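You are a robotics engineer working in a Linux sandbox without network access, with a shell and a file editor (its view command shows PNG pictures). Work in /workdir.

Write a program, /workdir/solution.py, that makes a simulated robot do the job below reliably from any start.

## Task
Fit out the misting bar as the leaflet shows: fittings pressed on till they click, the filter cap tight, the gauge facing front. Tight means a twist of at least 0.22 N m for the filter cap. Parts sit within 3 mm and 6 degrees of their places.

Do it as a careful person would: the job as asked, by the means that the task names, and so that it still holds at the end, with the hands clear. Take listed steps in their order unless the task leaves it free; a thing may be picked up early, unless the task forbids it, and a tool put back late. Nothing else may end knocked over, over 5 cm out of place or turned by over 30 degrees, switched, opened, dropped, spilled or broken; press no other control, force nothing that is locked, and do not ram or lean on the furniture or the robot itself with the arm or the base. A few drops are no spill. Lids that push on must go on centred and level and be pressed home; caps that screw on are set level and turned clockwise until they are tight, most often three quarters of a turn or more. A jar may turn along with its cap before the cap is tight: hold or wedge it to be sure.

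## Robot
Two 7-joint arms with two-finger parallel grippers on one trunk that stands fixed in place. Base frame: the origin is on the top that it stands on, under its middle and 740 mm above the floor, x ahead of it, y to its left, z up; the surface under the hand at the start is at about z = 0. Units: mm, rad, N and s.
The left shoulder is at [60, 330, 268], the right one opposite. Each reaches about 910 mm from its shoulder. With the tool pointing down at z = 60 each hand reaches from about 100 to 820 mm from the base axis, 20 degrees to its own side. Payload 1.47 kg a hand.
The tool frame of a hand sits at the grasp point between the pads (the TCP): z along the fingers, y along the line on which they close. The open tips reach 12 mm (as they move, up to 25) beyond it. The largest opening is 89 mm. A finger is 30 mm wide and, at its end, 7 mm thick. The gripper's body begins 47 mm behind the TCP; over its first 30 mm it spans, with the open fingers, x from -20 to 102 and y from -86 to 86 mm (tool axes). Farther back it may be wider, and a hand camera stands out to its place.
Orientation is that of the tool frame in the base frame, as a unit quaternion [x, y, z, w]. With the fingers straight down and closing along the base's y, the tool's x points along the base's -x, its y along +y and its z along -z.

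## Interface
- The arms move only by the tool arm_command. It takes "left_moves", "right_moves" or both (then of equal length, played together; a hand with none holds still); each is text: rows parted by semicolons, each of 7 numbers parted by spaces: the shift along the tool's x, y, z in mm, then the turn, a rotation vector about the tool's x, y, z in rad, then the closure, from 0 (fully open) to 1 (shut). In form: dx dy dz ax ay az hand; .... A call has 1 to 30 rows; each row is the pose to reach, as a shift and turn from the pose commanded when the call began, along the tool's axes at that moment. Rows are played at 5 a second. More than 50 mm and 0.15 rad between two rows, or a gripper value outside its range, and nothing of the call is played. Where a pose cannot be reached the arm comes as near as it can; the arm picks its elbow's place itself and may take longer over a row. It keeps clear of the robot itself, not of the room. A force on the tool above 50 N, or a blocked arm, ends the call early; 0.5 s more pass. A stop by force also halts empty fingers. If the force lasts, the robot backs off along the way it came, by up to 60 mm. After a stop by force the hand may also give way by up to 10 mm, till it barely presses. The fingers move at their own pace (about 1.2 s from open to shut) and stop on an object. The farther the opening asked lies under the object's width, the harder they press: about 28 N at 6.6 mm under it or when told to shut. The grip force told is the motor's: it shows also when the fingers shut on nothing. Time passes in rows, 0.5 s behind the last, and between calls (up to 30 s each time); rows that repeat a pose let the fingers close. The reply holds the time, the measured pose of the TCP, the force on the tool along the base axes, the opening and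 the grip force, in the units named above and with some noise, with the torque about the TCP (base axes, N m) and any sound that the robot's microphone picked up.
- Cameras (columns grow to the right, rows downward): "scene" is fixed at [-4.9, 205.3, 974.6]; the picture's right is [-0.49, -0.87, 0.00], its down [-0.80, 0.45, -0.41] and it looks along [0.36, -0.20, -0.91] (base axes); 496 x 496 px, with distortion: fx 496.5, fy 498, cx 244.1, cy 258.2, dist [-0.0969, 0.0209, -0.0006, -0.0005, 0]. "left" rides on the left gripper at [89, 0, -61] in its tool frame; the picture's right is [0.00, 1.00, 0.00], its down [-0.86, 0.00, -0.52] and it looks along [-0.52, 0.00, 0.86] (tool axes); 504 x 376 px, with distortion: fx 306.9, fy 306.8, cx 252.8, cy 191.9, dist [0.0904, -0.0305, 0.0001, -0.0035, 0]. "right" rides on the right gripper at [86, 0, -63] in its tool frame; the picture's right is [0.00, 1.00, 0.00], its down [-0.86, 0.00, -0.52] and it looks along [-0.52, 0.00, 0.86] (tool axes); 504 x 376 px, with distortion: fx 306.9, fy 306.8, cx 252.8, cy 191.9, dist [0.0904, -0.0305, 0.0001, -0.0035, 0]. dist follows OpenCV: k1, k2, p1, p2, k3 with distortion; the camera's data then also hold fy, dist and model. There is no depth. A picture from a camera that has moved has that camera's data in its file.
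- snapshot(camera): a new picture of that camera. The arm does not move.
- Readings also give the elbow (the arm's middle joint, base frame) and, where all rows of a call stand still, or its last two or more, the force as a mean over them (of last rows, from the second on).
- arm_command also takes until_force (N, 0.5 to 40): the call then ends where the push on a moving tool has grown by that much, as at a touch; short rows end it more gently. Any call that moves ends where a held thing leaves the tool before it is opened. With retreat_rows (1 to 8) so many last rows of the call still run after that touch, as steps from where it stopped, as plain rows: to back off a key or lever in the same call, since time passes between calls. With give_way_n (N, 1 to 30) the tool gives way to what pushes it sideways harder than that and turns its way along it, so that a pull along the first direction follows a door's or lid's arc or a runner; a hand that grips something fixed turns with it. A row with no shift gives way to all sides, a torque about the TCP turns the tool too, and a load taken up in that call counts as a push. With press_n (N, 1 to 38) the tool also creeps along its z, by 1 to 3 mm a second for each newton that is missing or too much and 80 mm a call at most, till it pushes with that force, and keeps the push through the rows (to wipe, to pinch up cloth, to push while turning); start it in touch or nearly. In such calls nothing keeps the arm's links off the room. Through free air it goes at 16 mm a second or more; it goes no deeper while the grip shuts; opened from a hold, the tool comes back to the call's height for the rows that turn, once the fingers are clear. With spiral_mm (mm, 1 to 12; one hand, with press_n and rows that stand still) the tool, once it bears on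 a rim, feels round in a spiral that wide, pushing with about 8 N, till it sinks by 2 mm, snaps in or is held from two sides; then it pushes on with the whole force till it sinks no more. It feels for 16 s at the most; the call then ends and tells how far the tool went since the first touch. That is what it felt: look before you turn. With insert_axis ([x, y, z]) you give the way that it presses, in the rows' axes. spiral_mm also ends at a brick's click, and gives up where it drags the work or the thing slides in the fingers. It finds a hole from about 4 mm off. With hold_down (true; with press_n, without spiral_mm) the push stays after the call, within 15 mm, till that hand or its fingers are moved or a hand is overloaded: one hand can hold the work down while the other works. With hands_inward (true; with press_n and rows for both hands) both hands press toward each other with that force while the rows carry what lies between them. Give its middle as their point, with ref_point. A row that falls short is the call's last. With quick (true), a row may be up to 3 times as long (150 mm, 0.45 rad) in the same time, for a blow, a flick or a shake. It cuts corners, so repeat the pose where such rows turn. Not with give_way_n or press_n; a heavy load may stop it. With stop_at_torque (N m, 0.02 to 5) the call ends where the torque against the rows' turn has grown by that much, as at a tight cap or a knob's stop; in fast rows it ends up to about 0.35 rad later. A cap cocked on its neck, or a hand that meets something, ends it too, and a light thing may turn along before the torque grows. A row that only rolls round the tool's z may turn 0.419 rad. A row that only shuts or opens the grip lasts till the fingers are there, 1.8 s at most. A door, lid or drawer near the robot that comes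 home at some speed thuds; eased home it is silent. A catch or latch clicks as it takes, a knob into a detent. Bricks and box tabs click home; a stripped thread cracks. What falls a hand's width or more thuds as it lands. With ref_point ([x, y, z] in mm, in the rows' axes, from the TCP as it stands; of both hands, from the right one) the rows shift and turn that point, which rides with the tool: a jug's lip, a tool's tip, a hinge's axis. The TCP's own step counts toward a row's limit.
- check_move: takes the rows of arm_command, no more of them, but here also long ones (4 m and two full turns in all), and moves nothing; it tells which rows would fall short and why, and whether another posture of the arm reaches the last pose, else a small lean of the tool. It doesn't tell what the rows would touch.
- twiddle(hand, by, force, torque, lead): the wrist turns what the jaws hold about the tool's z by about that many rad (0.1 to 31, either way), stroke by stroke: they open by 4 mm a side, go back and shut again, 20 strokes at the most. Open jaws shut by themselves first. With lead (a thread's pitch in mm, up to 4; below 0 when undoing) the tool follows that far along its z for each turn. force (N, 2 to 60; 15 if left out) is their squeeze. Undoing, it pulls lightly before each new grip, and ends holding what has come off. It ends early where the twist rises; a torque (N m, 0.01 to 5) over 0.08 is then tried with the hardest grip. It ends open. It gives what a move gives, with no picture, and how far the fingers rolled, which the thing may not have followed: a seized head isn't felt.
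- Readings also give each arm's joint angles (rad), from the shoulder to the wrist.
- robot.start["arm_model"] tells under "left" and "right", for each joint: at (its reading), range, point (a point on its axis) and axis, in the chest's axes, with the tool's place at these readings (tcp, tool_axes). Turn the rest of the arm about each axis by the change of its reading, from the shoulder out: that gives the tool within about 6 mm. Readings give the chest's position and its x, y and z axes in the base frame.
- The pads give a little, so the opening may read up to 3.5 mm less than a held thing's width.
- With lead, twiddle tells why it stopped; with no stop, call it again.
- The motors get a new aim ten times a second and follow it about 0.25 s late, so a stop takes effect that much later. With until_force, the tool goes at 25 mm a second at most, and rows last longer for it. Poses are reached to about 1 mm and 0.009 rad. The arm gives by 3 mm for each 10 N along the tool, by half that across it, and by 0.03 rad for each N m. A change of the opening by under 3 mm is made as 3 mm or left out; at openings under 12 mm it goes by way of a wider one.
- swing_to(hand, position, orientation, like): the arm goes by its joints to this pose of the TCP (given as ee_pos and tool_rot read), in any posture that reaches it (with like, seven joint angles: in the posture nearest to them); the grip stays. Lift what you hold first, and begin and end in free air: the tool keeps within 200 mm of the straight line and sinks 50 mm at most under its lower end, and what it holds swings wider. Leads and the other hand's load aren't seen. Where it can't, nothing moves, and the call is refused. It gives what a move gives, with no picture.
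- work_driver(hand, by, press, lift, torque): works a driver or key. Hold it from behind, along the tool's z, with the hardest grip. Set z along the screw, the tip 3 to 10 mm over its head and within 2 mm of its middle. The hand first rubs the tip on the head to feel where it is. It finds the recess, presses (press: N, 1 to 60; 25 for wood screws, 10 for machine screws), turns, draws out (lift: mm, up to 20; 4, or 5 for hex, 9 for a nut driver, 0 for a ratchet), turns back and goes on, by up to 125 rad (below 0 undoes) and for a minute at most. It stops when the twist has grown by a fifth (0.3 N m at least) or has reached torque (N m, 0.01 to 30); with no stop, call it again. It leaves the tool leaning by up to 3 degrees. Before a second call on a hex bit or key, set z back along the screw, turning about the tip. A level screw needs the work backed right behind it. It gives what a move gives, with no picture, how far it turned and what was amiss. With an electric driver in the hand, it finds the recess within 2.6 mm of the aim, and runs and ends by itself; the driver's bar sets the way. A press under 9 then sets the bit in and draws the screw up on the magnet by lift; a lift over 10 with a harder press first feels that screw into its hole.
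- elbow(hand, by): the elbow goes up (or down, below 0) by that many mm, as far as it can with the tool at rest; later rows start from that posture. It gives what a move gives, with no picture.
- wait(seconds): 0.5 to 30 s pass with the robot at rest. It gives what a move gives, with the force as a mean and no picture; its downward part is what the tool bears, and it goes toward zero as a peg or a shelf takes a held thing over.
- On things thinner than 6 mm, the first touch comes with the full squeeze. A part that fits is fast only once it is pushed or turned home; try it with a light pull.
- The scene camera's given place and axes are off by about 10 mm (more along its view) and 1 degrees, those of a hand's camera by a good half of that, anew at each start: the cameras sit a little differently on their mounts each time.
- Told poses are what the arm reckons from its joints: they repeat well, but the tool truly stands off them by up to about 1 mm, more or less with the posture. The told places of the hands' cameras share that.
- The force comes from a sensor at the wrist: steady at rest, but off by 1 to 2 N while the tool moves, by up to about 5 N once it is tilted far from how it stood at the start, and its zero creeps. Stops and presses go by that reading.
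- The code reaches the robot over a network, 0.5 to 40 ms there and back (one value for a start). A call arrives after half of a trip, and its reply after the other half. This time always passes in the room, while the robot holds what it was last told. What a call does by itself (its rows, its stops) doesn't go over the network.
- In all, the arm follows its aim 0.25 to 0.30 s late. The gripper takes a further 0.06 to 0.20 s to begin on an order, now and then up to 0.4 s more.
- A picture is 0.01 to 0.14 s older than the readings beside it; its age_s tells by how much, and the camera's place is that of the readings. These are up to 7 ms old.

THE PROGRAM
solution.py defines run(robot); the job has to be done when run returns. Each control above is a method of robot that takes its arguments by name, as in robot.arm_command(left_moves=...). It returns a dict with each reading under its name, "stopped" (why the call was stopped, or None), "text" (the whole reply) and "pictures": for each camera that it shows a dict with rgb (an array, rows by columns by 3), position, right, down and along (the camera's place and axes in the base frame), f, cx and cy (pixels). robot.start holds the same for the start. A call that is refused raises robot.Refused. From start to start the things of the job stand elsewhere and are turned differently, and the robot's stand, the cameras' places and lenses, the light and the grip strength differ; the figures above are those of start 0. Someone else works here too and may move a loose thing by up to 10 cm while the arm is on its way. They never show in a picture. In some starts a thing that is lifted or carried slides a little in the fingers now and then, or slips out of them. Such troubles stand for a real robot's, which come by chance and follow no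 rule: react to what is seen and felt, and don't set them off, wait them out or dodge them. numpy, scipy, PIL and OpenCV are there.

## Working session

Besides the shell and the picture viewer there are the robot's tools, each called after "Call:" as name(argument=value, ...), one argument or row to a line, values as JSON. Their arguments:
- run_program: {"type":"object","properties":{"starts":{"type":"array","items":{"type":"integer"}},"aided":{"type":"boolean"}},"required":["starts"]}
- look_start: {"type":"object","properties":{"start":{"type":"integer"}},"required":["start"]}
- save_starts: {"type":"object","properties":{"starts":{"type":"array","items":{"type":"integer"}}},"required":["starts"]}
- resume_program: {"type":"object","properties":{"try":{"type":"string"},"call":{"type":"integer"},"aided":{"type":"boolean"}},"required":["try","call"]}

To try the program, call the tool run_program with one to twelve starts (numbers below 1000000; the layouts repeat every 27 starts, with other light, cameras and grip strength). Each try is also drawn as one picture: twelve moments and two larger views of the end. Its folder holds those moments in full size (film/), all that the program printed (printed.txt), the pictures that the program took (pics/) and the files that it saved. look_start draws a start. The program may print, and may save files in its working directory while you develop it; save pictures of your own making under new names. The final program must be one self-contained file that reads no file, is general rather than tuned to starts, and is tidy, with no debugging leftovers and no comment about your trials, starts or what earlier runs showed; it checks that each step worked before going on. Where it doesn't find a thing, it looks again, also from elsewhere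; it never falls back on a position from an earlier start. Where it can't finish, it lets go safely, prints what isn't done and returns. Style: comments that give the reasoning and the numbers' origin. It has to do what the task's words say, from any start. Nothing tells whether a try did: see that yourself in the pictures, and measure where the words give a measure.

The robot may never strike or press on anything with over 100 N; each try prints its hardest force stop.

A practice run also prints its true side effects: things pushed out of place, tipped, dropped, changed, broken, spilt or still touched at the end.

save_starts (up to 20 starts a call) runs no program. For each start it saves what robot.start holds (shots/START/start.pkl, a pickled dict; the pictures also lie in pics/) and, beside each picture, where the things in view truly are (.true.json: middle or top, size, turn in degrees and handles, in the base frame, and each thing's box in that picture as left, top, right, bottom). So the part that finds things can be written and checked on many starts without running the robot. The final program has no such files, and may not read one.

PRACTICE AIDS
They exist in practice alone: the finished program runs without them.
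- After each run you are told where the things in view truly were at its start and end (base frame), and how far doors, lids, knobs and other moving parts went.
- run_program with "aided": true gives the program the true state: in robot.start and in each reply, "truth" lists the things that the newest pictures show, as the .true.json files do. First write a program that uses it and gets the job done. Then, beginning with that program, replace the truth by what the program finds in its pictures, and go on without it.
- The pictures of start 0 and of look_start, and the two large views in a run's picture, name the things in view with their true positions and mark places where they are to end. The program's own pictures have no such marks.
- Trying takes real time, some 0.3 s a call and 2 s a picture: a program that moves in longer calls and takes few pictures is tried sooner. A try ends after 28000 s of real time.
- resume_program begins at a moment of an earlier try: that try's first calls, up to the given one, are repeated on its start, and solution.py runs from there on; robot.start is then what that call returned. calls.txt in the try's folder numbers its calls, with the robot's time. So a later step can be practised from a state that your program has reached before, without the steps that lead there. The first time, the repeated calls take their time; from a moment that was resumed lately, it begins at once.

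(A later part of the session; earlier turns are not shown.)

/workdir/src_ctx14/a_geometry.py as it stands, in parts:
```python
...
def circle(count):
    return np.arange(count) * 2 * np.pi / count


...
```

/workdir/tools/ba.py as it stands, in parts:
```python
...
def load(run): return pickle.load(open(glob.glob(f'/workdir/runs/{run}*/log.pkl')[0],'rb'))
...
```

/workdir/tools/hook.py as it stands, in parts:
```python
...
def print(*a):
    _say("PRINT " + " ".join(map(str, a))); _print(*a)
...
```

Call:
run_program(
  starts=[2002,2003,2004,2005,2006,2007,2008,2009,2010,2011,2012,2013],
)

```text
start 2002: the program ran to its end; ended at 1690 s after 853 calls; force stops 1, the hardest at 50 N; side effects: none; picture: runs/049_start2002/film.png
truly, at the start (base frame, mm): misting bar stand middle [227.0, -35.0, 37.0], turned -17.0 degrees; filter screen middle [320.0, -211.0, 34.0], turned 136.0 degrees; red riser pipe middle [308.0, 232.0, 19.0], turned 135.0 degrees; red mist nozzle middle [349.0, 208.0, 18.0], turned 78.0 degrees; yellow riser pipe middle [390.0, 290.0, 61.0], turned -90.0 degrees; green riser pipe middle [390.0, 350.0, 74.0], turned -90.0 degrees; green mist nozzle middle [267.0, 229.0, 18.0], turned -49.0 degrees; filter cap middle [312.0, -344.0, 22.0], turned -89.0 degrees; pressure gauge middle [440.0, -328.0, 17.0], turned 167.0 degrees; end stopper middle [176.0, -171.0, 11.0], turned -17.0 degrees; tap grip middle [278.0, 338.0, 17.0], turned 98.0 degrees; hose coupling middle [387.0, 138.0, 14.0], turned -51.0 degrees; leaflet middle [585.0, -68.0, 133.0], turned -90.0 degrees; ware board middle [310.0, 290.0, 13.0], turned -90.0 degrees; ware board middle [312.0, -299.0, 13.0], turned -89.0 degrees
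truly, at the end (base frame, mm): misting bar stand middle [227.0, -33.0, 37.0], turned -18.0 degrees; red riser pipe middle [323.0, -26.0, 75.0], turned 42.0 degrees; red mist nozzle middle [324.0, -26.0, 120.0], turned -48.0 degrees; yellow riser pipe middle [257.0, -5.0, 88.0], turned -165.0 degrees; yellow mist nozzle middle [257.0, -5.0, 144.0], turned -78.0 degrees; green riser pipe middle [190.0, 16.0, 100.0], turned 166.0 degrees; filter cap middle [240.0, -75.0, 76.0], turned 38.0 degrees; pressure gauge middle [311.0, -98.0, 73.0], turned -18.0 degrees; tap grip middle [163.0, -51.0, 55.0], turned -20.0 degrees
red nozzle: the red nozzle slipped out
tap: no longer in place: tap
The misting bar is fitted out.

start 2003: the program ran to its end; ended at 1499 s after 779 calls; force stops 0; side effects: none; picture: runs/049_start2003/film.png
truly, at the start (base frame, mm): misting bar stand middle [248.0, -13.0, 37.0], turned -179.0 degrees; filter screen middle [436.0, -229.0, 11.0], turned 111.0 degrees; red riser pipe middle [285.0, 227.0, 19.0], turned 114.0 degrees; red mist nozzle middle [381.0, 170.0, 9.0], turned -10.0 degrees; yellow riser pipe middle [390.0, 290.0, 61.0], turned -90.0 degrees; yellow mist nozzle middle [428.0, 160.0, 9.0], turned 111.0 degrees; green riser pipe middle [390.0, 350.0, 74.0], turned -90.0 degrees; green mist nozzle middle [450.0, 282.0, 9.0], turned -4.0 degrees; filter cap middle [283.0, -331.0, 22.0], turned -24.0 degrees; pressure gauge middle [412.0, -306.0, 19.0], turned 9.0 degrees; end stopper middle [188.0, -209.0, 20.0], turned 172.0 degrees; tap grip middle [257.0, 343.0, 17.0], turned -98.0 degrees; hose coupling middle [330.0, 307.0, 21.0], turned 131.0 degrees; leaflet middle [571.0, -26.0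, 133.0], turned -91.0 degrees; ware board middle [310.0, 290.0, 13.0], turned -90.0 degrees; ware board middle [286.0, -268.0, 13.0], turned -79.0 degrees
truly, at the end (base frame, mm): misting bar stand middle [248.0, -12.0, 37.0], turned -179.0 degrees; red riser pipe middle [159.0, -50.0, 75.0], turned 108.0 degrees; red mist nozzle middle [159.0, -50.0, 119.0], turned 84.0 degrees; yellow riser pipe middle [229.0, -49.0, 88.0], turned 166.0 degrees; yellow mist nozzle middle [229.0, -49.0, 145.0], turned 68.0 degrees; green riser pipe middle [299.0, -47.0, 100.0], turned 169.0 degrees; green mist nozzle middle [299.0, -47.0, 170.0], turned -128.0 degrees; filter cap middle [223.0, 23.0, 76.0], turned -29.0 degrees; pressure gauge middle [148.0, 22.0, 73.0], turned -179.0 degrees; end stopper middle [369.0, -46.0, 56.0], turned 79.0 degrees; tap grip middle [303.0, 25.0, 55.0], turned -119.0 degrees; hose coupling middle [367.0, 26.0, 71.0], turned 38.0 degrees
screen: no longer in place: gauge
The misting bar is fitted out.

start 2004: the program ran to its end; ended at 1750 s after 903 calls; force stops 1, the hardest at 50 N; side effects: none; picture: runs/049_start2004/film.png
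truly, at the start (base frame, mm): misting bar stand middle [235.0, -12.0, 37.0], turned -3.0 degrees; filter screen middle [457.0, -368.0, 11.0], turned -91.0 degrees; red riser pipe middle [325.0, 299.0, 19.0], turned -97.0 degrees; red mist nozzle middle [437.0, 301.0, 16.0], turned 29.0 degrees; yellow riser pipe middle [395.0, 296.0, 61.0], turned -91.0 degrees; yellow mist nozzle middle [337.0, 240.0, 18.0], turned -112.0 degrees; green riser pipe middle [396.0, 356.0, 74.0], turned -91.0 degrees; filter cap middle [312.0, -354.0, 22.0], turned -91.0 degrees; pressure gauge middle [392.0, -355.0, 47.0], turned -91.0 degrees; end stopper middle [187.0, -181.0, 11.0], turned 127.0 degrees; hose coupling middle [349.0, 169.0, 13.0], turned -77.0 degrees; leaflet middle [562.0, -3.0, 133.0], turned -87.0 degrees; ware board middle [315.0, 298.0, 13.0], turned -91.0 degrees; ware board middle [312.0, -309.0, 13.0], turned -91.0 degrees
truly, at the end (base frame, mm): misting bar stand middle [235.0, -11.0, 37.0], turned -3.0 degrees; red riser pipe middle [326.0, 20.0, 75.0], turned 65.0 degrees; red mist nozzle middle [327.0, 20.0, 120.0], turned -71.0 degrees; yellow riser pipe middle [257.0, 24.0, 88.0], turned 67.0 degrees; yellow mist nozzle middle [257.0, 23.0, 145.0], turned -71.0 degrees; green riser pipe middle [187.0, 27.0, 100.0], turned 9.0 degrees; green mist nozzle middle [187.0, 27.0, 169.0], turned 168.0 degrees; filter cap middle [258.0, -49.0, 76.0], turned 179.0 degrees; pressure gauge middle [332.0, -53.0, 73.0], turned -3.0 degrees; end stopper middle [117.0, 31.0, 56.0], turned 159.0 degrees; tap grip middle [178.0, -44.0, 55.0], turned -124.0 degrees; hose coupling middle [113.0, -40.0, 71.0], turned -99.0 degrees
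screen: no longer in place: screen
The misting bar is fitted out.

start 2005: the program ran to its end; ended at 1529 s after 764 calls; force stops 0; side effects: none; picture: runs/049_start2005/film.png
truly, at the start (base frame, mm): misting bar stand middle [244.0, -13.0, 37.0], turned 37.0 degrees; filter screen middle [340.0, -304.0, 34.0], turned 76.0 degrees; red riser pipe middle [259.0, 227.0, 19.0], turned 142.0 degrees; red mist nozzle middle [330.0, 171.0, 9.0], turned -39.0 degrees; yellow riser pipe middle [390.0, 290.0, 61.0], turned -90.0 degrees; yellow mist nozzle middle [207.0, 211.0, 18.0], turned 78.0 degrees; green riser pipe middle [390.0, 350.0, 74.0], turned -90.0 degrees; green mist nozzle middle [344.0, 237.0, 18.0], turned 136.0 degrees; filter cap middle [293.0, -359.0, 22.0], turned -84.0 degrees; pressure gauge middle [425.0, -334.0, 14.0], turned -27.0 degrees; end stopper middle [389.0, -207.0, 20.0], turned -179.0 degrees; tap grip middle [438.0, 286.0, 14.0], turned -111.0 degrees; hose coupling middle [200.0, 348.0, 21.0], turned -54.0 degrees; leaflet middle [559.0, -17.0, 133.0], turned -87.0 degrees; ware board middle [310.0, 290.0, 13.0], turned -90.0 degrees; ware board middle [288.0, -315.0, 13.0], turned -84.0 degrees
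truly, at the end (base frame, mm): misting bar stand middle [244.0, -13.0, 37.0], turned 37.0 degrees; red riser pipe middle [293.0, 70.0, 75.0], turned 20.0 degrees; red mist nozzle middle [293.0, 70.0, 120.0], turned 77.0 degrees; yellow riser pipe middle [238.0, 27.0, 88.0], turned 37.0 degrees; yellow mist nozzle middle [238.0, 27.0, 144.0], turned 62.0 degrees; green riser pipe middle [182.0, -15.0, 100.0], turned -152.0 degrees; green mist nozzle middle [182.0, -15.0, 169.0], turned 75.0 degrees; filter cap middle [285.0, -27.0, 76.0], turned 108.0 degrees; pressure gauge middle [345.0, 19.0, 73.0], turned 37.0 degrees; end stopper middle [127.0, -58.0, 56.0], turned -21.0 degrees; tap grip middle [222.0, -75.0, 55.0], turned 37.0 degrees; hose coupling middle [170.0, -115.0, 71.0], turned 30.0 degrees
The misting bar is fitted out.

start 2006: the program ran to its end; ended at 1645 s after 814 calls; force stops 1, the hardest at 50 N; side effects: none; picture: runs/049_start2006/film.png
truly, at the start (base frame, mm): misting bar stand middle [233.0, 7.0, 37.0], turned 169.0 degrees; filter screen middle [235.0, -199.0, 34.0], turned -23.0 degrees; red riser pipe middle [217.0, 326.0, 19.0], turned -94.0 degrees; red mist nozzle middle [187.0, 303.0, 14.0], turned 92.0 degrees; yellow riser pipe middle [393.0, 300.0, 61.0], turned -88.0 degrees; yellow mist nozzle middle [286.0, 363.0, 18.0], turned 171.0 degrees; green riser pipe middle [391.0, 360.0, 74.0], turned -88.0 degrees; green mist nozzle middle [286.0, 320.0, 18.0], turned 95.0 degrees; filter cap middle [299.0, -308.0, 22.0], turned -90.0 degrees; pressure gauge middle [379.0, -308.0, 47.0], turned -90.0 degrees; end stopper middle [296.0, -195.0, 20.0], turned -95.0 degrees; tap grip middle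 [228.0, 243.0, 17.0], turned -133.0 degrees; hose coupling middle [402.0, 177.0, 14.0], turned 40.0 degrees; leaflet middle [558.0, 1.0, 133.0], turned -91.0 degrees; ware board middle [313.0, 297.0, 13.0], turned -88.0 degrees; ware board middle [299.0, -263.0, 13.0], turned -90.0 degrees
truly, at the end (base frame, mm): misting bar stand middle [234.0, 7.0, 37.0], turned 169.0 degrees; red riser pipe middle [138.0, -11.0, 75.0], turned 55.0 degrees; red mist nozzle middle [138.0, -11.0, 119.0], turned 59.0 degrees; yellow riser pipe middle [207.0, -24.0, 88.0], turned -179.0 degrees; yellow mist nozzle middle [207.0, -24.0, 144.0], turned 39.0 degrees; green riser pipe middle [276.0, -38.0, 100.0], turned -136.0 degrees; green mist nozzle middle [276.0, -38.0, 170.0], turned 41.0 degrees; filter cap middle [216.0, 47.0, 76.0], turned -109.0 degrees; pressure gauge middle [142.0, 61.0, 73.0], turned 169.0 degrees; end stopper middle [345.0, -51.0, 56.0], turned 24.0 degrees; tap grip middle [294.0, 32.0, 55.0], turned -12.0 degrees; hose coupling middle [358.0, 20.0, 71.0], turned 58.0 degrees
The misting bar is fitted out.

start 2007: the program ran to its end; ended at 1548 s after 772 calls; force stops 2, the hardest at 50 N; side effects: none; picture: runs/049_start2007/film.png
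truly, at the start (base frame, mm): misting bar stand middle [252.0, -143.0, 37.0], turned 29.0 degrees; filter screen middle [396.0, -475.0, 34.0], turned -48.0 degrees; red riser pipe middle [248.0, 67.0, 10.0], turned 127.0 degrees; red mist nozzle middle [169.0, 237.0, 9.0], turned -139.0 degrees; yellow riser pipe middle [395.0, 203.0, 61.0], turned -88.0 degrees; yellow mist nozzle middle [355.0, 181.0, 18.0], turned -159.0 degrees; green riser pipe middle [393.0, 263.0, 74.0], turned -88.0 degrees; green mist nozzle middle [192.0, 149.0, 14.0], turned 149.0 degrees; filter cap middle [293.0, -410.0, 22.0], turned -100.0 degrees; pressure gauge middle [429.0, -419.0, 19.0], turned -33.0 degrees; end stopper middle [461.0, -335.0, 11.0], turned -168.0 degrees; tap grip middle [296.0, 203.0, 17.0], turned 173.0 degrees; hose coupling middle [396.0, 86.0, 14.0], turned -41.0 degrees; leaflet middle [572.0, -138.0, 133.0], turned -88.0 degrees; ware board middle [305.0, -392.0, 13.0], turned -90.0 degrees; ware board middle [315.0, 200.0, 13.0], turned -88.0 degrees
truly, at the end (base frame, mm): misting bar stand middle [252.0, -143.0, 37.0], turned 29.0 degrees; red riser pipe middle [314.0, -68.0, 75.0], turned 5.0 degrees; red mist nozzle middle [314.0, -68.0, 119.0], turned 170.0 degrees; yellow riser pipe middle [252.0, -102.0, 88.0], turned -6.0 degrees; yellow mist nozzle middle [252.0, -102.0, 145.0], turned 8.0 degrees; green riser pipe middle [191.0, -136.0, 100.0], turned 173.0 degrees; green mist nozzle middle [191.0, -136.0, 169.0], turned -9.0 degrees; filter cap middle [291.0, -163.0, 76.0], turned -162.0 degrees; pressure gauge middle [357.0, -127.0, 73.0], turned 29.0 degrees; end stopper middle [130.0, -169.0, 56.0], turned -72.0 degrees; tap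 grip middle [221.0, -201.0, 55.0], turned -31.0 degrees; hose coupling middle [164.0, -232.0, 71.0], turned 64.0 degrees
The misting bar is fitted out.

start 2008: the program ran to its end; ended at 1541 s after 769 calls; force stops 1, the hardest at 50 N; side effects: none; picture: runs/049_start2008/film.png
truly, at the start (base frame, mm): misting bar stand middle [253.0, 31.0, 37.0], turned -24.0 degrees; filter screen middle [196.0, -212.0, 34.0], turned -139.0 degrees; red riser pipe middle [214.0, 253.0, 19.0], turned 38.0 degrees; red mist nozzle middle [299.0, 283.0, 18.0], turned 168.0 degrees; yellow riser pipe middle [390.0, 290.0, 61.0], turned -90.0 degrees; yellow mist nozzle middle [383.0, 178.0, 14.0], turned -47.0 degrees; green riser pipe middle [390.0, 350.0, 74.0], turned -90.0 degrees; green mist nozzle middle [353.0, 351.0, 18.0], turned -107.0 degrees; filter cap middle [297.0, -346.0, 22.0], turned -95.0 degrees; pressure gauge middle [416.0, -372.0, 19.0], turned 105.0 degrees; end stopper middle [341.0, -166.0, 11.0], turned 90.0 degrees; tap grip middle [301.0, 235.0, 17.0], turned 12.0 degrees; hose coupling middle [417.0, 235.0, 21.0], turned 176.0 degrees; leaflet middle [559.0, -6.0, 133.0], turned -88.0 degrees; ware board middle [310.0, 290.0, 13.0], turned -90.0 degrees; ware board middle [301.0, -301.0, 13.0], turned -95.0 degrees
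truly, at the end (base frame, mm): misting bar stand middle [252.0, 31.0, 37.0], turned -24.0 degrees; red riser pipe middle [349.0, 27.0, 75.0], turned -79.0 degrees; red mist nozzle middle [349.0, 27.0, 120.0], turned 74.0 degrees; yellow riser pipe middle [285.0, 55.0, 88.0], turned 31.0 degrees; yellow mist nozzle middle [285.0, 55.0, 144.0], turned 154.0 degrees; green riser pipe middle [222.0, 84.0, 100.0], turned 179.0 degrees; green mist nozzle middle [222.0, 84.0, 170.0], turned 44.0 degrees; filter cap middle [260.0, -12.0, 76.0], turned 58.0 degrees; pressure gauge middle [329.0, -43.0, 73.0], turned -24.0 degrees; end stopper middle [158.0, 113.0, 56.0], turned 18.0 degrees; tap grip middle [187.0, 21.0, 55.0], turned 156.0 degrees; hose coupling middle [128.0, 47.0, 71.0], turned -33.0 degrees
yellow nozzle: no longer in place: yellow nozzle
The misting bar is fitted out.

start 2009: the program ran to its end; ended at 1752 s after 832 calls; force stops 0; side effects: none; picture: runs/049_start2009/film.png
truly, at the start (base frame, mm): misting bar stand middle [220.0, 127.0, 37.0], turned -5.0 degrees; red riser pipe middle [179.0, 294.0, 10.0], turned 52.0 degrees; red mist nozzle middle [348.0, 427.0, 18.0], turned -79.0 degrees; yellow riser pipe middle [390.0, 440.0, 61.0], turned -90.0 degrees; yellow mist nozzle middle [361.0, 303.0, 9.0], turned -154.0 degrees; green riser pipe middle [390.0, 500.0, 74.0], turned -90.0 degrees; green mist nozzle middle [239.0, 444.0, 18.0], turned -145.0 degrees; filter cap middle [299.0, -143.0, 22.0], turned -85.0 degrees; pressure gauge middle [378.0, -135.0, 47.0], turned -85.0 degrees; tap grip middle [179.0, 485.0, 13.0], turned 111.0 degrees; hose coupling middle [451.0, 435.0, 13.0], turned 34.0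 degrees; leaflet middle [537.0, 111.0, 133.0], turned -90.0 degrees; ware board middle [310.0, 440.0, 13.0], turned -90.0 degrees; ware board middle [294.0, -98.0, 13.0], turned -85.0 degrees
truly, at the end (base frame, mm): misting bar stand middle [220.0, 127.0, 37.0], turned -5.0 degrees; red riser pipe middle [313.0, 156.0, 75.0], turned -3.0 degrees; red mist nozzle middle [313.0, 156.0, 119.0], turned -41.0 degrees; yellow riser pipe middle [243.0, 162.0, 88.0], turned -166.0 degrees; yellow mist nozzle middle [243.0, 162.0, 145.0], turned 4.0 degrees; green riser pipe middle [174.0, 167.0, 100.0], turned 89.0 degrees; green mist nozzle middle [174.0, 167.0, 170.0], turned -28.0 degrees; filter cap middle [242.0, 89.0, 76.0], turned 155.0 degrees; pressure gauge middle [317.0, 83.0, 73.0], turned -5.0 degrees
The misting bar is fitted out.

start 2010: the program ran to its end; ended at 1751 s after 878 calls; force stops 0; side effects: none; picture: runs/049_start2010/film.png
truly, at the start (base frame, mm): misting bar stand middle [271.0, -19.0, 37.0], turned -87.0 degrees; filter screen middle [223.0, -426.0, 11.0], turned -5.0 degrees; red riser pipe middle [263.0, 282.0, 19.0], turned 52.0 degrees; red mist nozzle middle [193.0, 277.0, 16.0], turned -173.0 degrees; yellow riser pipe middle [390.0, 290.0, 61.0], turned -90.0 degrees; yellow mist nozzle middle [198.0, 158.0, 9.0], turned -86.0 degrees; green riser pipe middle [390.0, 350.0, 74.0], turned -90.0 degrees; green mist nozzle middle [442.0, 312.0, 13.0], turned -59.0 degrees; filter cap middle [305.0, -338.0, 22.0], turned -91.0 degrees; pressure gauge middle [424.0, -355.0, 20.0], turned 143.0 degrees; end stopper middle [203.0, -201.0, 20.0], turned 130.0 degrees; tap grip middle [200.0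, 227.0, 17.0], turned -173.0 degrees; hose coupling middle [382.0, 184.0, 19.0], turned -58.0 degrees; leaflet middle [564.0, 7.0, 133.0], turned -85.0 degrees; ware board middle [305.0, -293.0, 13.0], turned -91.0 degrees; ware board middle [310.0, 290.0, 13.0], turned -90.0 degrees
truly, at the end (base frame, mm): misting bar stand middle [270.0, -19.0, 37.0], turned -87.0 degrees; red riser pipe middle [311.0, -107.0, 75.0], turned -26.0 degrees; red mist nozzle middle [311.0, -107.0, 120.0], turned 26.0 degrees; yellow riser pipe middle [307.0, -37.0, 88.0], turned -150.0 degrees; yellow mist nozzle middle [307.0, -37.0, 144.0], turned 145.0 degrees; green riser pipe middle [303.0, 33.0, 100.0], turned 8.0 degrees; green mist nozzle middle [303.0, 33.0, 170.0], turned -23.0 degrees; filter cap middle [236.0, -46.0, 76.0], turned 36.0 degrees; pressure gauge middle [240.0, -121.0, 73.0], turned -87.0 degrees; end stopper middle [299.0, 103.0, 56.0], turned 35.0 degrees; tap grip middle [231.0, 34.0, 55.0], turned -28.0 degrees; hose coupling middle [227.0, 99.0, 71.0], turned 90.0 degrees
green nozzle: the fingers don't get down to the green nozzle
The misting bar is fitted out.

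start 2011: the program ran to its end; ended at 1816 s after 891 calls; force stops 1, the hardest at 50 N; side effects: none; picture: runs/049_start2011/film.png
truly, at the start (base frame, mm): misting bar stand middle [259.0, -73.0, 37.0], turned 5.0 degrees; filter screen middle [436.0, -192.0, 11.0], turned 161.0 degrees; red mist nozzle middle [441.0, 317.0, 14.0], turned -1.0 degrees; yellow riser pipe middle [390.0, 290.0, 61.0], turned -90.0 degrees; yellow mist nozzle middle [268.0, 297.0, 18.0], turned 117.0 degrees; green riser pipe middle [390.0, 350.0, 74.0], turned -90.0 degrees; green mist nozzle middle [407.0, 162.0, 9.0], turned 4.0 degrees; filter cap middle [294.0, -349.0, 22.0], turned 144.0 degrees; pressure gauge middle [379.0, -380.0, 19.0], turned 100.0 degrees; end stopper middle [334.0, -282.0, 20.0], turned 99.0 degrees; tap grip middle [185.0, 287.0, 15.0], turned 42.0 degrees; hose coupling middle [164.0, 357.0, 13.0], turned 164.0 degrees; ware board middle [310.0, 290.0, 13.0], turned -90.0 degrees; leaflet middle [569.0, -15.0, 133.0], turned -85.0 degrees; ware board middle [287.0, -298.0, 13.0], turned -97.0 degrees
truly, at the end (base frame, mm): misting bar stand middle [259.0, -73.0, 37.0], turned 5.0 degrees; red riser pipe middle [346.0, -29.0, 75.0], turned -54.0 degrees; red mist nozzle middle [346.0, -29.0, 119.0], turned 57.0 degrees; yellow riser pipe middle [276.0, -35.0, 88.0], turned -9.0 degrees; yellow mist nozzle middle [276.0, -35.0, 144.0], turned -47.0 degrees; green riser pipe middle [207.0, -41.0, 100.0], turned 162.0 degrees; filter cap middle [287.0, -107.0, 76.0], turned -10.0 degrees; pressure gauge middle [362.0, -100.0, 73.0], turned 5.0 degrees; end stopper middle [137.0, -47.0, 56.0], turned -114.0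 degrees; tap grip middle [208.0, -113.0, 55.0], turned -54.0 degrees; hose coupling middle [143.0, -119.0, 71.0], turned 32.0 degrees
yellow nozzle: no longer in place: yellow nozzle
The misting bar is fitted out.

start 2012: the program ran to its end; ended at 1577 s after 799 calls; force stops 0; side effects: none; picture: runs/049_start2012/film.png
truly, at the start (base frame, mm): misting bar stand middle [224.0, 24.0, 37.0], turned 15.0 degrees; filter screen middle [457.0, -348.0, 11.0], turned -93.0 degrees; red riser pipe middle [483.0, 265.0, 10.0], turned 152.0 degrees; red mist nozzle middle [469.0, 307.0, 9.0], turned 139.0 degrees; yellow riser pipe middle [390.0, 290.0, 61.0], turned -90.0 degrees; yellow mist nozzle middle [365.0, 163.0, 9.0], turned 4.0 degrees; green riser pipe middle [390.0, 350.0, 74.0], turned -90.0 degrees; green mist nozzle middle [348.0, 282.0, 18.0], turned 130.0 degrees; filter cap middle [305.0, -328.0, 22.0], turned -88.0 degrees; pressure gauge middle [385.0, -325.0, 47.0], turned -88.0 degrees; end stopper middle [253.0, -253.0, 20.0], turned 140.0 degrees; leaflet middle [574.0, -21.0, 133.0], turned -92.0 degrees; ware board middle [310.0, 290.0, 13.0], turned -90.0 degrees
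truly, at the end (base frame, mm): misting bar stand middle [224.0, 24.0, 37.0], turned 15.0 degrees; red riser pipe middle [302.0, 82.0, 75.0], turned -28.0 degrees; red mist nozzle middle [302.0, 83.0, 120.0], turned 89.0 degrees; yellow riser pipe middle [234.0, 64.0, 88.0], turned 42.0 degrees; yellow mist nozzle middle [234.0, 64.0, 145.0], turned -9.0 degrees; green riser pipe middle [166.0, 46.0, 100.0], turned 38.0 degrees; green mist nozzle middle [166.0, 46.0, 169.0], turned 54.0 degrees; filter cap middle [258.0, -4.0, 76.0], turned 125.0 degrees; pressure gauge middle [330.0, 15.0, 73.0], turned 15.0 degrees; end stopper middle [99.0, 28.0, 56.0], turned -47.0 degrees; tap grip middle [180.0, -25.0, 55.0], turned 15.0 degrees; hose coupling middle [118.0, -42.0, 71.0], turned 43.0 degrees
The misting bar is fitted out.

start 2013: the program ran to its end; ended at 1577 s after 866 calls; force stops 0; side effects: none; picture: runs/049_start2013/film.png
truly, at the start (base frame, mm): misting bar stand middle [250.0, 75.0, 37.0], turned 179.0 degrees; red riser pipe middle [196.0, 344.0, 19.0], turned 30.0 degrees; red mist nozzle middle [278.0, 264.0, 18.0], turned -38.0 degrees; yellow riser pipe middle [384.0, 297.0, 61.0], turned -83.0 degrees; yellow mist nozzle middle [440.0, 330.0, 9.0], turned 29.0 degrees; green riser pipe middle [377.0, 356.0, 74.0], turned -83.0 degrees; green mist nozzle middle [211.0, 269.0, 18.0], turned -174.0 degrees; filter cap middle [293.0, -353.0, 22.0], turned -50.0 degrees; pressure gauge middle [393.0, -355.0, 47.0], turned -85.0 degrees; tap grip middle [322.0, 276.0, 17.0], turned 28.0 degrees; hose coupling middle [186.0, 205.0, 19.0], turned -147.0 degrees; leaflet middle [556.0, -21.0, 133.0], turned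 -90.0 degrees; ware board middle [305.0, 287.0, 13.0], turned -83.0 degrees
truly, at the end (base frame, mm): misting bar stand middle [299.0, 16.0, 37.0], turned 180.0 degrees; red riser pipe middle [209.0, -20.0, 75.0], turned 140.0 degrees; red mist nozzle middle [209.0, -20.0, 119.0], turned -156.0 degrees; yellow riser pipe middle [279.0, -20.0, 88.0], turned -173.0 degrees; yellow mist nozzle middle [279.0, -20.0, 144.0], turned -166.0 degrees; green riser pipe middle [349.0, -20.0, 100.0], turned -169.0 degrees; green mist nozzle middle [349.0, -20.0, 169.0], turned 6.0 degrees; filter cap middle [274.0, 52.0, 76.0], turned -43.0 degrees; pressure gauge middle [199.0, 52.0, 73.0], turned 179.0 degrees; end stopper middle [419.0, -21.0, 56.0], turned -56.0 degrees; tap grip middle [354.0, 52.0, 55.0], turned 121.0 degrees; hose coupling middle [418.0, 51.0, 71.0], turned 37.0 degrees
red nozzle: no longer in place: coupling
cap: no longer in place: gauge
tap: the tap slipped out
The misting bar is fitted out.
```

```bash
cd /workdir; ls runs/049_start2002 runs/049_start2002/film; mkdir -p data/049; for d in runs/049_start20*; do mkdir -p data/049/$(basename $d); cp -r $d/*.txt $d/film.png $d/film data/049/$(basename $d)/ 2>/dev/null; done; head -c 600 runs/049_start2013/calls.txt; grep -n "^RINGS\|^ROW\|HOUSING,\|INLET" src/b_kit.py | head
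```

```text
runs/049_start2002:
calls.txt
film
film.png
pics
printed.txt
solution.py

runs/049_start2002/film:
00_0s.png
01_39s.png
02_90s.png
03_172s.png
04_276s.png
05_390s.png
06_596s.png
07_834s.png
08_1039s.png
09_1214s.png
10_1514s.png
11_1690s.png
1 6.4 s swing_to
2 9.1 s swing_to
3 11.1 s swing_to
4 11.1 s snapshot
5 13.2 s swing_to
6 13.2 s snapshot
7 14.5 s swing_to
8 14.5 s snapshot
9 17.1 s swing_to
10 19.3 s swing_to
11 21.4 s swing_to
12 21.4 s snapshot
13 22.8 s swing_to
14 22.9 s snapshot
15 25.5 s swing_to
16 25.5 s snapshot
17 31.1 s swing_to
18 31.1 s snapshot
19 33.2 s swing_to
20 33.2 s snapshot
21 35.1 s swing_to
22 35.2 s snapshot
23 36.7 s swing_to
24 36.8 s snapshot
25 38.4 s swing_to
26 38.4 s snapshot
27 41.2 s swing_to
28 41.2 s snapshot
29 43.7 s swing_to
30 43.7 s snapshot
31 46.5 s swing_to
32 46.6 s snapshot
33 169:ROW = 36.0
171:RINGS = {"white": -120.0, "green": -50.0, "yellow": 20.0, "red": 90.0}
172:INLET, TAP_STEM, HOUSING, GAUGE_SOCKET = -120.0, -55.0, 25.0, 100.0
179:    posts += [(INLET, -ROW, ("none", 12, 44, 12)), (INLET, -ROW, ("brass", 44, 62, 6.9)),
181:              (HOUSING, -ROW, ("none", 12, 74, 18.5)), (GAUGE_SOCKET, -ROW, ("none", 12, RING_TOP, 13))]
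```

View /workdir/runs/049_start2002/film.png

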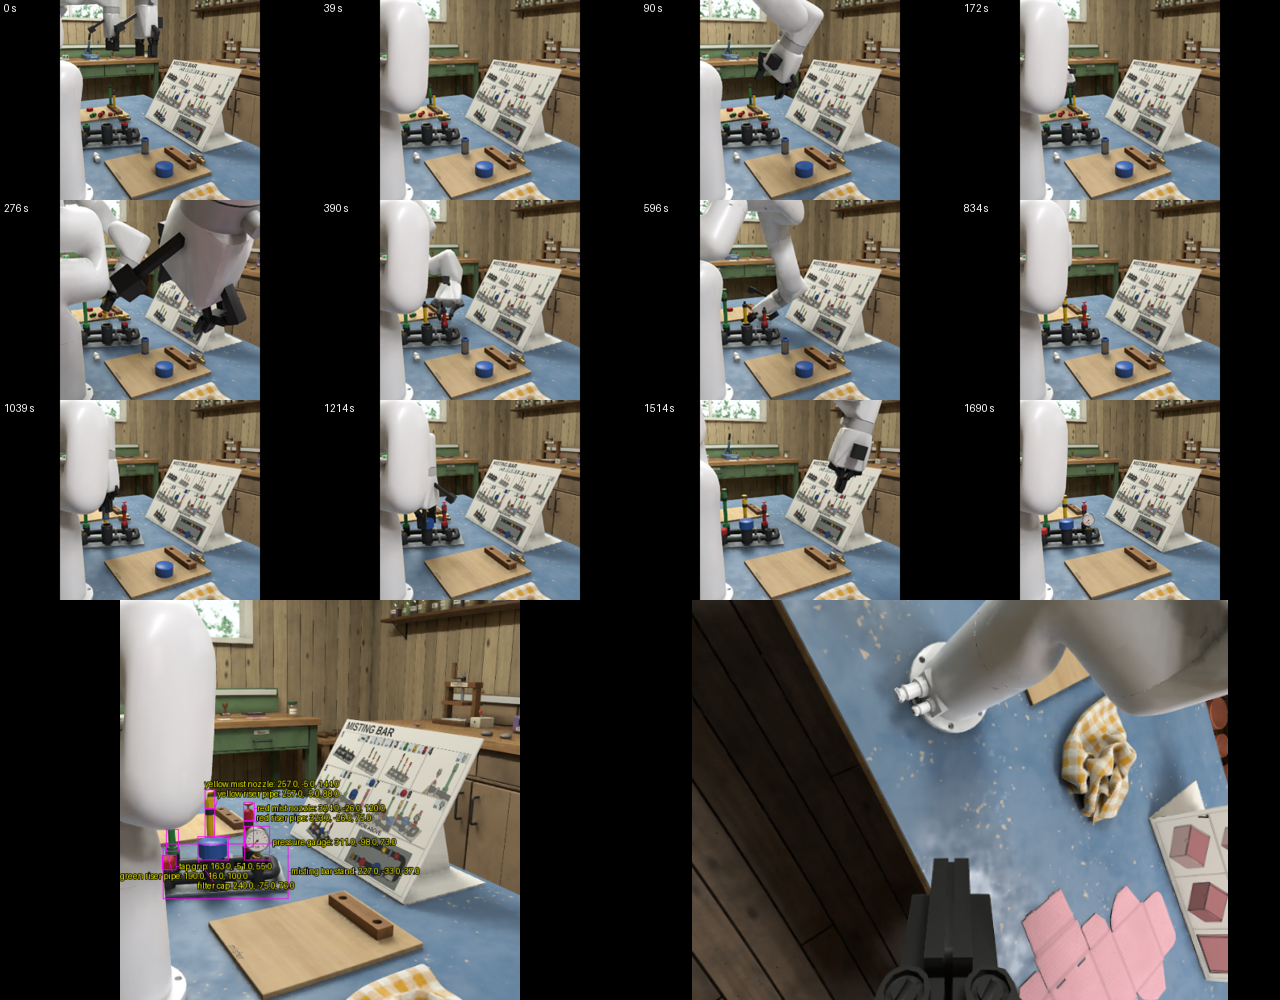

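View /workdir/runs/049_start2013/film.png

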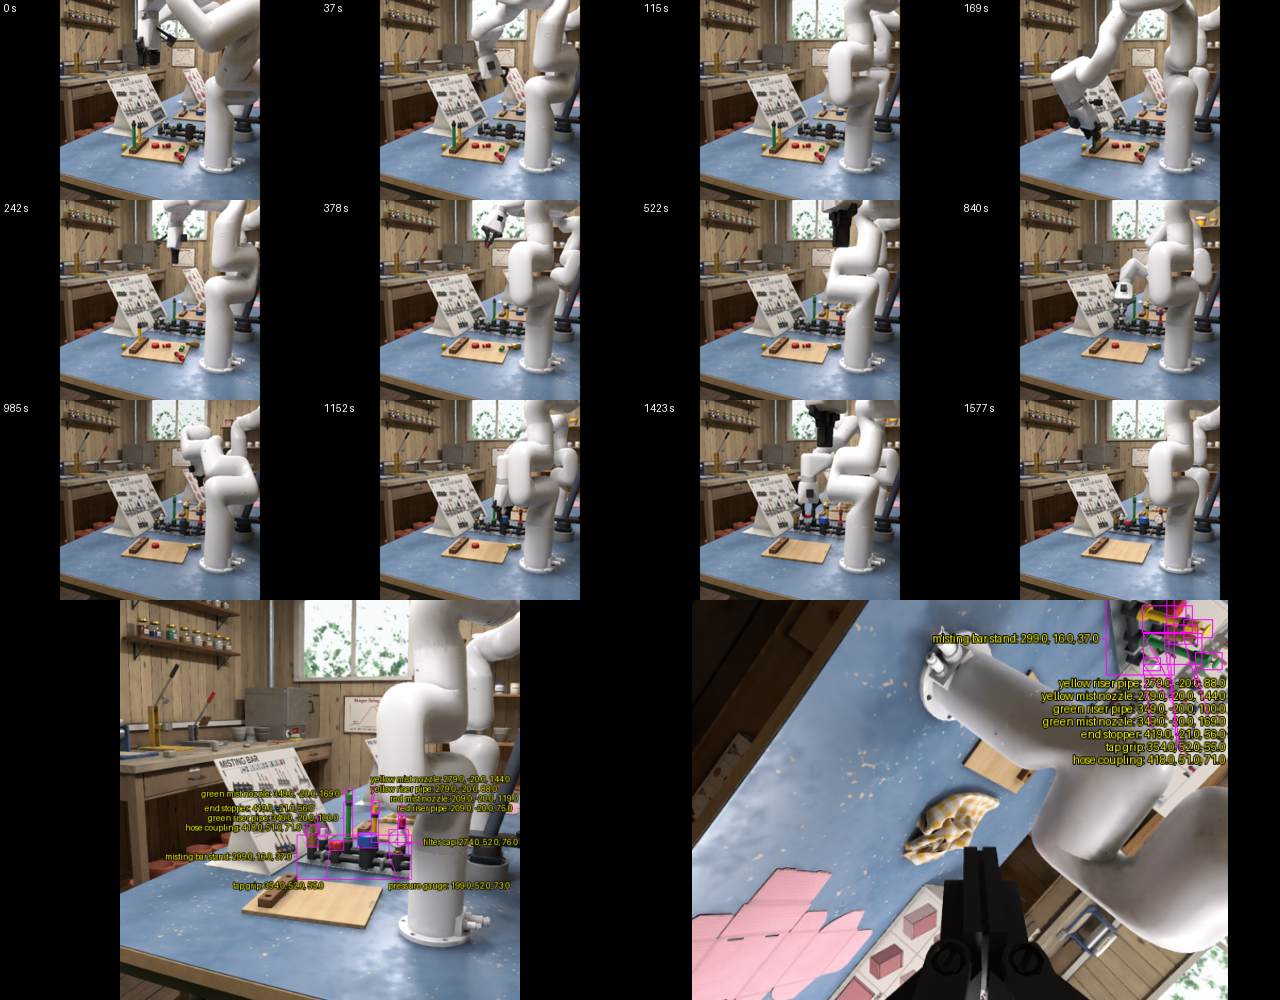

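```bash
cd /workdir; cat > exp/check49.py <<'EOF'
import numpy as np
# true end lists of run 049: stand (x,y,yaw), then part:(x,y,z[,yaw])
E={
2002:((227,-33,-18),dict(rr=(323,-26,75),rn=(324,-26,120),yr=(257,-5,88),yn=(257,-5,144),gr=(190,16,100),cap=(240,-75,76),ga=(311,-98,73,-18),tap=(163,-51,55,-20))),
2003:((248,-12,-179),dict(rr=(159,-50,75),rn=(159,-50,119),yr=(229,-49,88),yn=(229,-49,145),gr=(299,-47,100),gn=(299,-47,170),cap=(223,23,76),ga=(148,22,73,-179),st=(369,-46,56),tap=(303,25,55,-119),co=(367,26,71))),
2004:((235,-11,-3),dict(rr=(326,20,75),rn=(327,20,120),yr=(257,24,88),yn=(257,23,145),gr=(187,27,100),gn=(187,27,169),cap=(258,-49,76),ga=(332,-53,73,-3),st=(117,31,56),tap=(178,-44,55,-124),co=(113,-40,71))),
2005:((244,-13,37),dict(rr=(293,70,75),rn=(293,70,120),yr=(238,27,88),yn=(238,27,144),gr=(182,-15,100),gn=(182,-15,169),cap=(285,-27,76),ga=(345,19,73,37),st=(127,-58,56),tap=(222,-75,55,37),co=(170,-115,71))),
2006:((234,7,169),dict(rr=(138,-11,75),rn=(138,-11,119),yr=(207,-24,88),yn=(207,-24,144),gr=(276,-38,100),gn=(276,-38,170),cap=(216,47,76),ga=(142,61,73,169),st=(345,-51,56),tap=(294,32,55,-12),co=(358,20,71))),
2007:((252,-143,29),dict(rr=(314,-68,75),rn=(314,-68,119),yr=(252,-102,88),yn=(252,-102,145),gr=(191,-136,100),gn=(191,-136,169),cap=(291,-163,76),ga=(357,-127,73,29),st=(130,-169,56),tap=(221,-201,55,-31),co=(164,-232,71))),
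2008:((252,31,-24),dict(rr=(349,27,75),rn=(349,27,120),yr=(285,55,88),yn=(285,55,144),gr=(222,84,100),gn=(222,84,170),cap=(260,-12,76),ga=(329,-43,73,-24),st=(158,113,56),tap=(187,21,55,156),co=(128,47,71))),
2009:((220,127,-5),dict(rr=(313,156,75),rn=(313,156,119),yr=(243,162,88),yn=(243,162,145),gr=(174,167,100),gn=(174,167,170),cap=(242,89,76),ga=(317,83,73,-5))),
2010:((270,-19,-87),dict(rr=(311,-107,75),rn=(311,-107,120),yr=(307,-37,88),yn=(307,-37,144),gr=(303,33,100),gn=(303,33,170),cap=(236,-46,76),ga=(240,-121,73,-87),st=(299,103,56),tap=(231,34,55,-28),co=(227,99,71))),
2011:((259,-73,5),dict(rr=(346,-29,75),rn=(346,-29,119),yr=(276,-35,88),yn=(276,-35,144),gr=(207,-41,100),cap=(287,-107,76),ga=(362,-100,73,5),st=(137,-47,56),tap=(208,-113,55,-54),co=(143,-119,71))),
2012:((224,24,15),dict(rr=(302,82,75),rn=(302,83,120),yr=(234,64,88),yn=(234,64,145),gr=(166,46,100),gn=(166,46,169),cap=(258,-4,76),ga=(330,15,73,15),st=(99,28,56),tap=(180,-25,55,15),co=(118,-42,71))),
2013:((299,16,180),dict(rr=(209,-20,75),rn=(209,-20,119),yr=(279,-20,88),yn=(279,-20,144),gr=(349,-20,100),gn=(349,-20,169),cap=(274,52,76),ga=(199,52,73,179),st=(419,-21,56),tap=(354,52,55,121),co=(418,51,71)))}
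S=dict(rr=(90,36,75),rn=(90,36,119.5),yr=(20,36,88),yn=(20,36,144.5),gr=(-50,36,100),gn=(-50,36,169.5),st=(-120,36,56),cap=(25,-36,76),ga=(100,-36,73),tap=(-55,-36,55),co=(-120,-36,71))
for k,((x,y,a),P) in E.items():
    c,s=np.cos(np.radians(a)),np.sin(np.radians(a))
    d={n:np.linalg.norm([x+c*S[n][0]-s*S[n][1]-p[0],y+s*S[n][0]+c*S[n][1]-p[1],S[n][2]-p[2]]) for n,p in P.items()}
    print(k,'worst %.1f mm'%max(d.values()),'gauge',(P['ga'][3]-a+180)%360-180,'tap',(P['tap'][3]-a+30)%60-30 if 'tap' in P else '-','unlisted',sorted(set(S)-set(P)))
EOF
python3 exp/check49.py
cat > exp/endpics.py <<'EOF'
import glob,json,os,sys,cv2,numpy as np
def best(run,stand,locals_,k=2,last=22):
    x,y,a=stand; c,s=np.cos(np.radians(a)),np.sin(np.radians(a))
    pts=np.array([[x+c*u-s*v,y+s*u+c*v,z] for u,v,z in locals_])
    fs=sorted(glob.glob(f'runs/{run}/pics/*.png'),key=lambda f:int(os.path.basename(f).split('_')[0]))[-last:]
    out=[]
    for f in fs:
        j=json.load(open(f[:-4]+'.json')); j=j.get('camera',j) if isinstance(j.get('camera'),dict) else j
        d=pts-np.array(j['position']); z=d@j['along']; u=d@j['right']/z; v=d@j['down']/z
        if (z>0).all() and (abs(u)<0.75).all() and (v>-0.58).all() and (v<0.45).all(): out.append((j['along'][2],f))
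    return [f for _,f in sorted(out)[::-1][:k]]
if __name__=='__main__':
    L=[(-120,36,56),(-120,-36,71),(-50,36,175),(-55,-36,55)]
    ims=[]
    for run,st in (('049_start2002',(227,-33,-18)),('049_start2009',(220,127,-5)),('049_start2011',(259,-73,5))):
        fs=best(run,st,L); print(run,[os.path.basename(f) for f in fs],len(glob.glob(f'runs/{run}/pics/*.png')))
        row=[cv2.putText(cv2.imread(f),run[-4:]+' '+os.path.basename(f),(4,16),0,.55,(255,0,255),2) for f in fs]
        ims.append(np.hstack(row+[np.zeros((376,504,3),np.uint8)]*(2-len(row))))
    cv2.imwrite('view/a.png',np.vstack(ims))
    cv2.imwrite('view/b.png',np.hstack([cv2.imread(f) for f in sorted(glob.glob('runs/049_start2013/film/*'))[:3]]))
EOF
python3 exp/endpics.py; sed -n 1,45p runs/049_start2013/calls.txt | awk '{print $4}' | sort | uniq -c
```

```text
2002 worst 0.9 mm gauge 0 tap -2 unlisted ['co', 'gn', 'st']
2003 worst 0.9 mm gauge 0 tap 0 unlisted []
2004 worst 1.3 mm gauge 0 tap -1 unlisted []
2005 worst 1.6 mm gauge 0 tap 0 unlisted []
2006 worst 0.9 mm gauge 0 tap -1 unlisted []
2007 worst 1.0 mm gauge 0 tap 0 unlisted []
2008 worst 1.2 mm gauge 0 tap 0 unlisted []
2009 worst 1.1 mm gauge 0 tap - unlisted ['co', 'st', 'tap']
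2010 worst 0.8 mm gauge 0 tap -1 unlisted []
2011 worst 1.1 mm gauge 0 tap 1 unlisted ['gn']
2012 worst 1.1 mm gauge 0 tap 0 unlisted []
2013 worst 1.4 mm gauge -1 tap 1 unlisted []
049_start2002 ['856_right.png', '801_left.png'] 163
049_start2009 ['805_left.png', '842_left.png'] 154
049_start2011 ['860_right.png', '862_right.png'] 171
     19 snapshot
     26 swing_to
```

View /workdir/view/a.png

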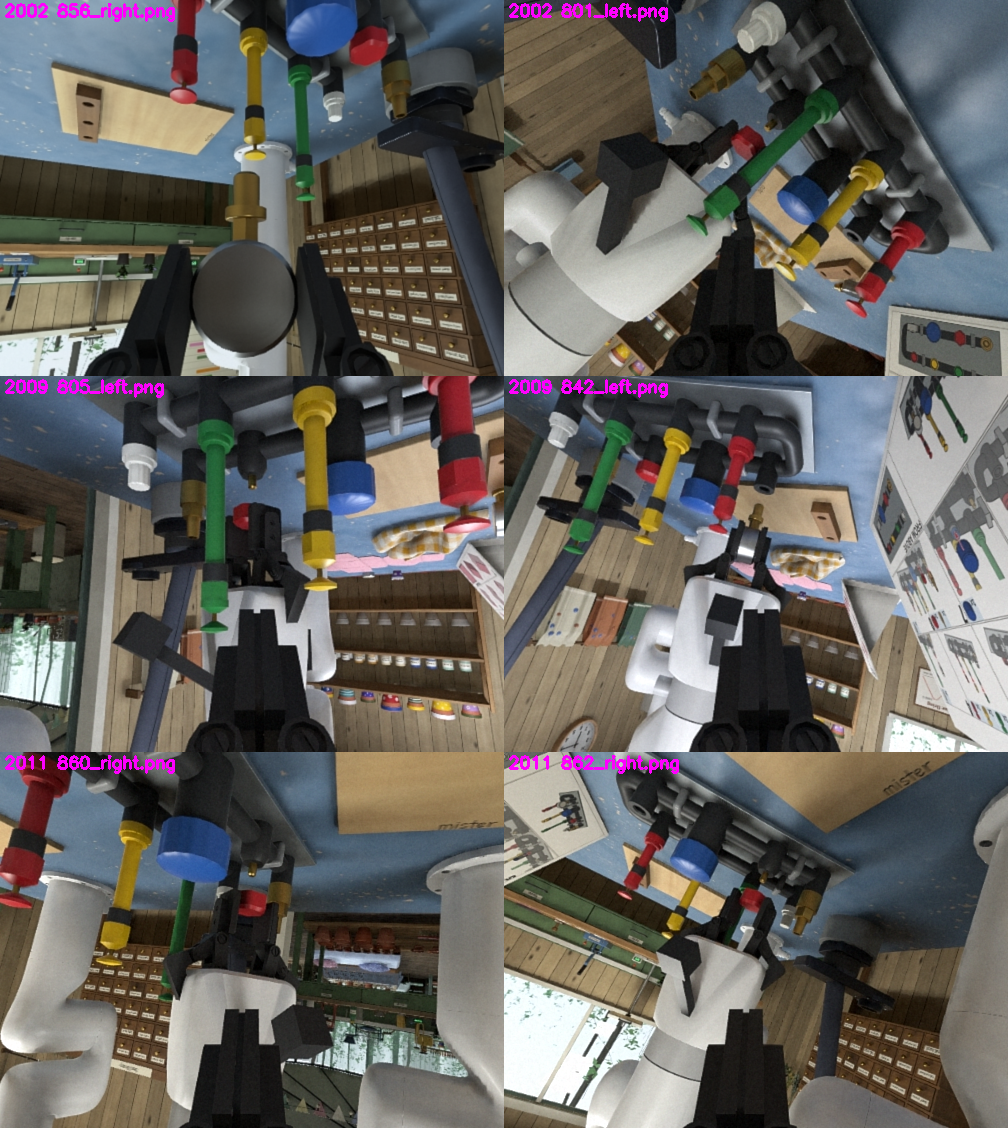

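View /workdir/view/b.png

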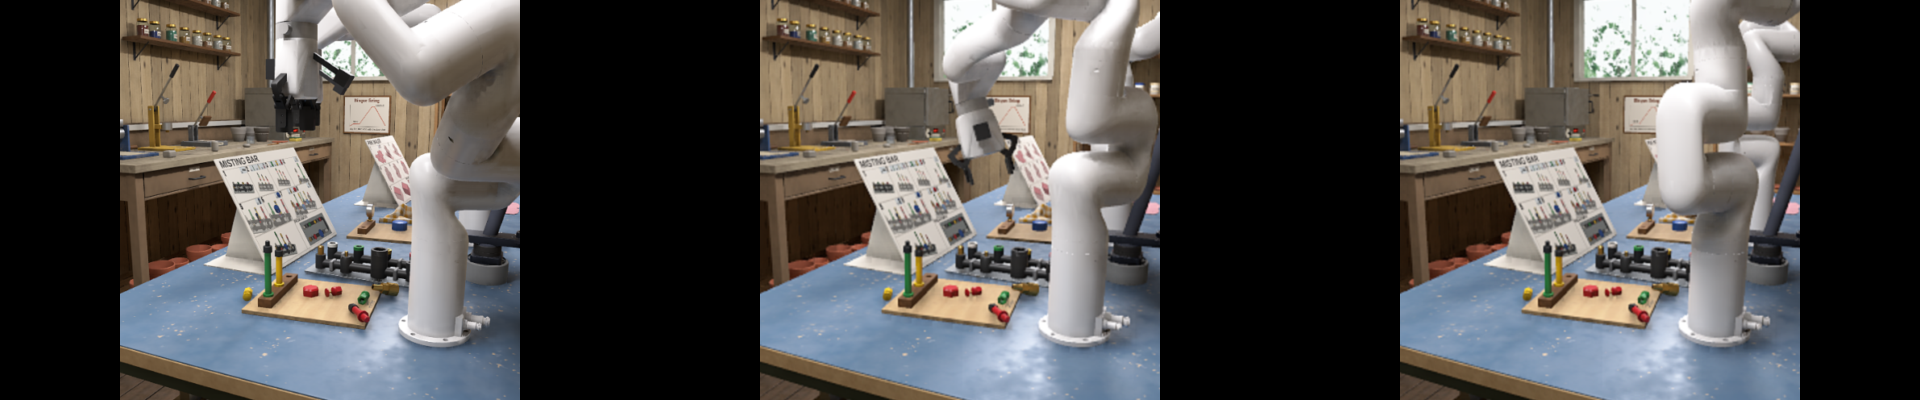

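```bash
cd /workdir; awk '$2>165 && $2<245' runs/049_start2013/calls.txt | awk '{printf "%s:%s:%s ",$1,$2,$4}'; echo; python3 - <<'EOF'
import glob,os,json,cv2,numpy as np
fs=sorted(glob.glob('runs/049_start2013/pics/*.png'),key=lambda f:int(os.path.basename(f).split('_')[0]))
fs=[f for f in fs if not os.path.basename(f).startswith('000')]
snaps=[l.split() for l in open('runs/049_start2013/calls.txt') if 'snapshot' in l]
print(len(fs),len(snaps))
def mark(f,t):
    j=json.load(open(f[:-4]+'.json')); im=cv2.imread(f)
    for (x,y,a),col in (((250,75,179),(0,0,255)),((299,16,180),(0,255,255))):
        c,s=np.cos(np.radians(a)),np.sin(np.radians(a))
        for u,v in ((-120,36),(-50,36),(20,36),(90,36)):
            d=np.array([x+c*u-s*v,y+s*u+c*v,53])-j['position']; z=d@j['along']
            if z>0: cv2.circle(im,(int(j['cx']+j['f']*(d@j['right'])/z),int(j['cy']+j['f']*(d@j['down'])/z)),7,col,2)
    return cv2.resize(cv2.putText(im,f"{t}s {os.path.basename(f)}",(4,22),0,.8,(255,0,255),2),(378,282))
sel=[(f,float(s[1])) for f,s in zip(fs,snaps) if 150<float(s[1])<260][:9]
ims=[mark(*x) for x in sel]; ims+=[np.zeros_like(ims[0])]*(9-len(ims))
cv2.imwrite('view/a.png',np.vstack([np.hstack(ims[k:k+3]) for k in (0,3,6)]))
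print([t for _,t in sel])
# 2011: late pictures showing the green nozzle
exec(open('exp/endpics.py').read().split("if __name__")[0])
g=best('049_start2011',(259,-73,5),[(-50,36,175),(-50,36,140)],k=30,last=9); print([os.path.basename(f) for f in g])
cv2.imwrite('view/b.png',np.hstack([cv2.imread(f) for f in g[:3]]))
EOF
```

```text
79:165.1:arm_command 80:165.1:snapshot 81:166.4:arm_command 82:169.1:arm_command 83:170.4:arm_command 84:171.8:arm_command 85:173.3:arm_command 86:175.4:swing_to 87:175.4:snapshot 88:176.6:swing_to 89:176.6:snapshot 90:180.6:swing_to 91:180.6:snapshot 92:183.2:swing_to 93:183.2:snapshot 94:186.0:swing_to 95:186.0:snapshot 96:188.1:swing_to 97:188.1:snapshot 98:190.2:swing_to 99:190.2:snapshot 100:196.0:swing_to 101:196.0:snapshot 102:202.1:arm_command 103:202.1:snapshot 104:204.2:swing_to 105:207.3:swing_to 106:210.3:swing_to 107:212.2:swing_to 108:212.2:snapshot 109:214.9:swing_to 110:218.4:swing_to 111:219.9:swing_to 112:219.9:snapshot 113:222.4:swing_to 114:225.3:swing_to 115:226.4:arm_command 116:228.2:arm_command 117:228.9:arm_command 118:229.7:arm_command 119:230.4:arm_command 120:231.1:arm_command 121:232.2:arm_command 122:233.3:arm_command 123:234.4:arm_command 124:235.8:arm_command 125:241.7:swing_to 126:241.7:snapshot 
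156 156
[158.3, 165.1, 175.4, 176.6, 180.6, 183.2, 186.0, 188.1, 190.2]
['910_left.png', '929_right.png']
```

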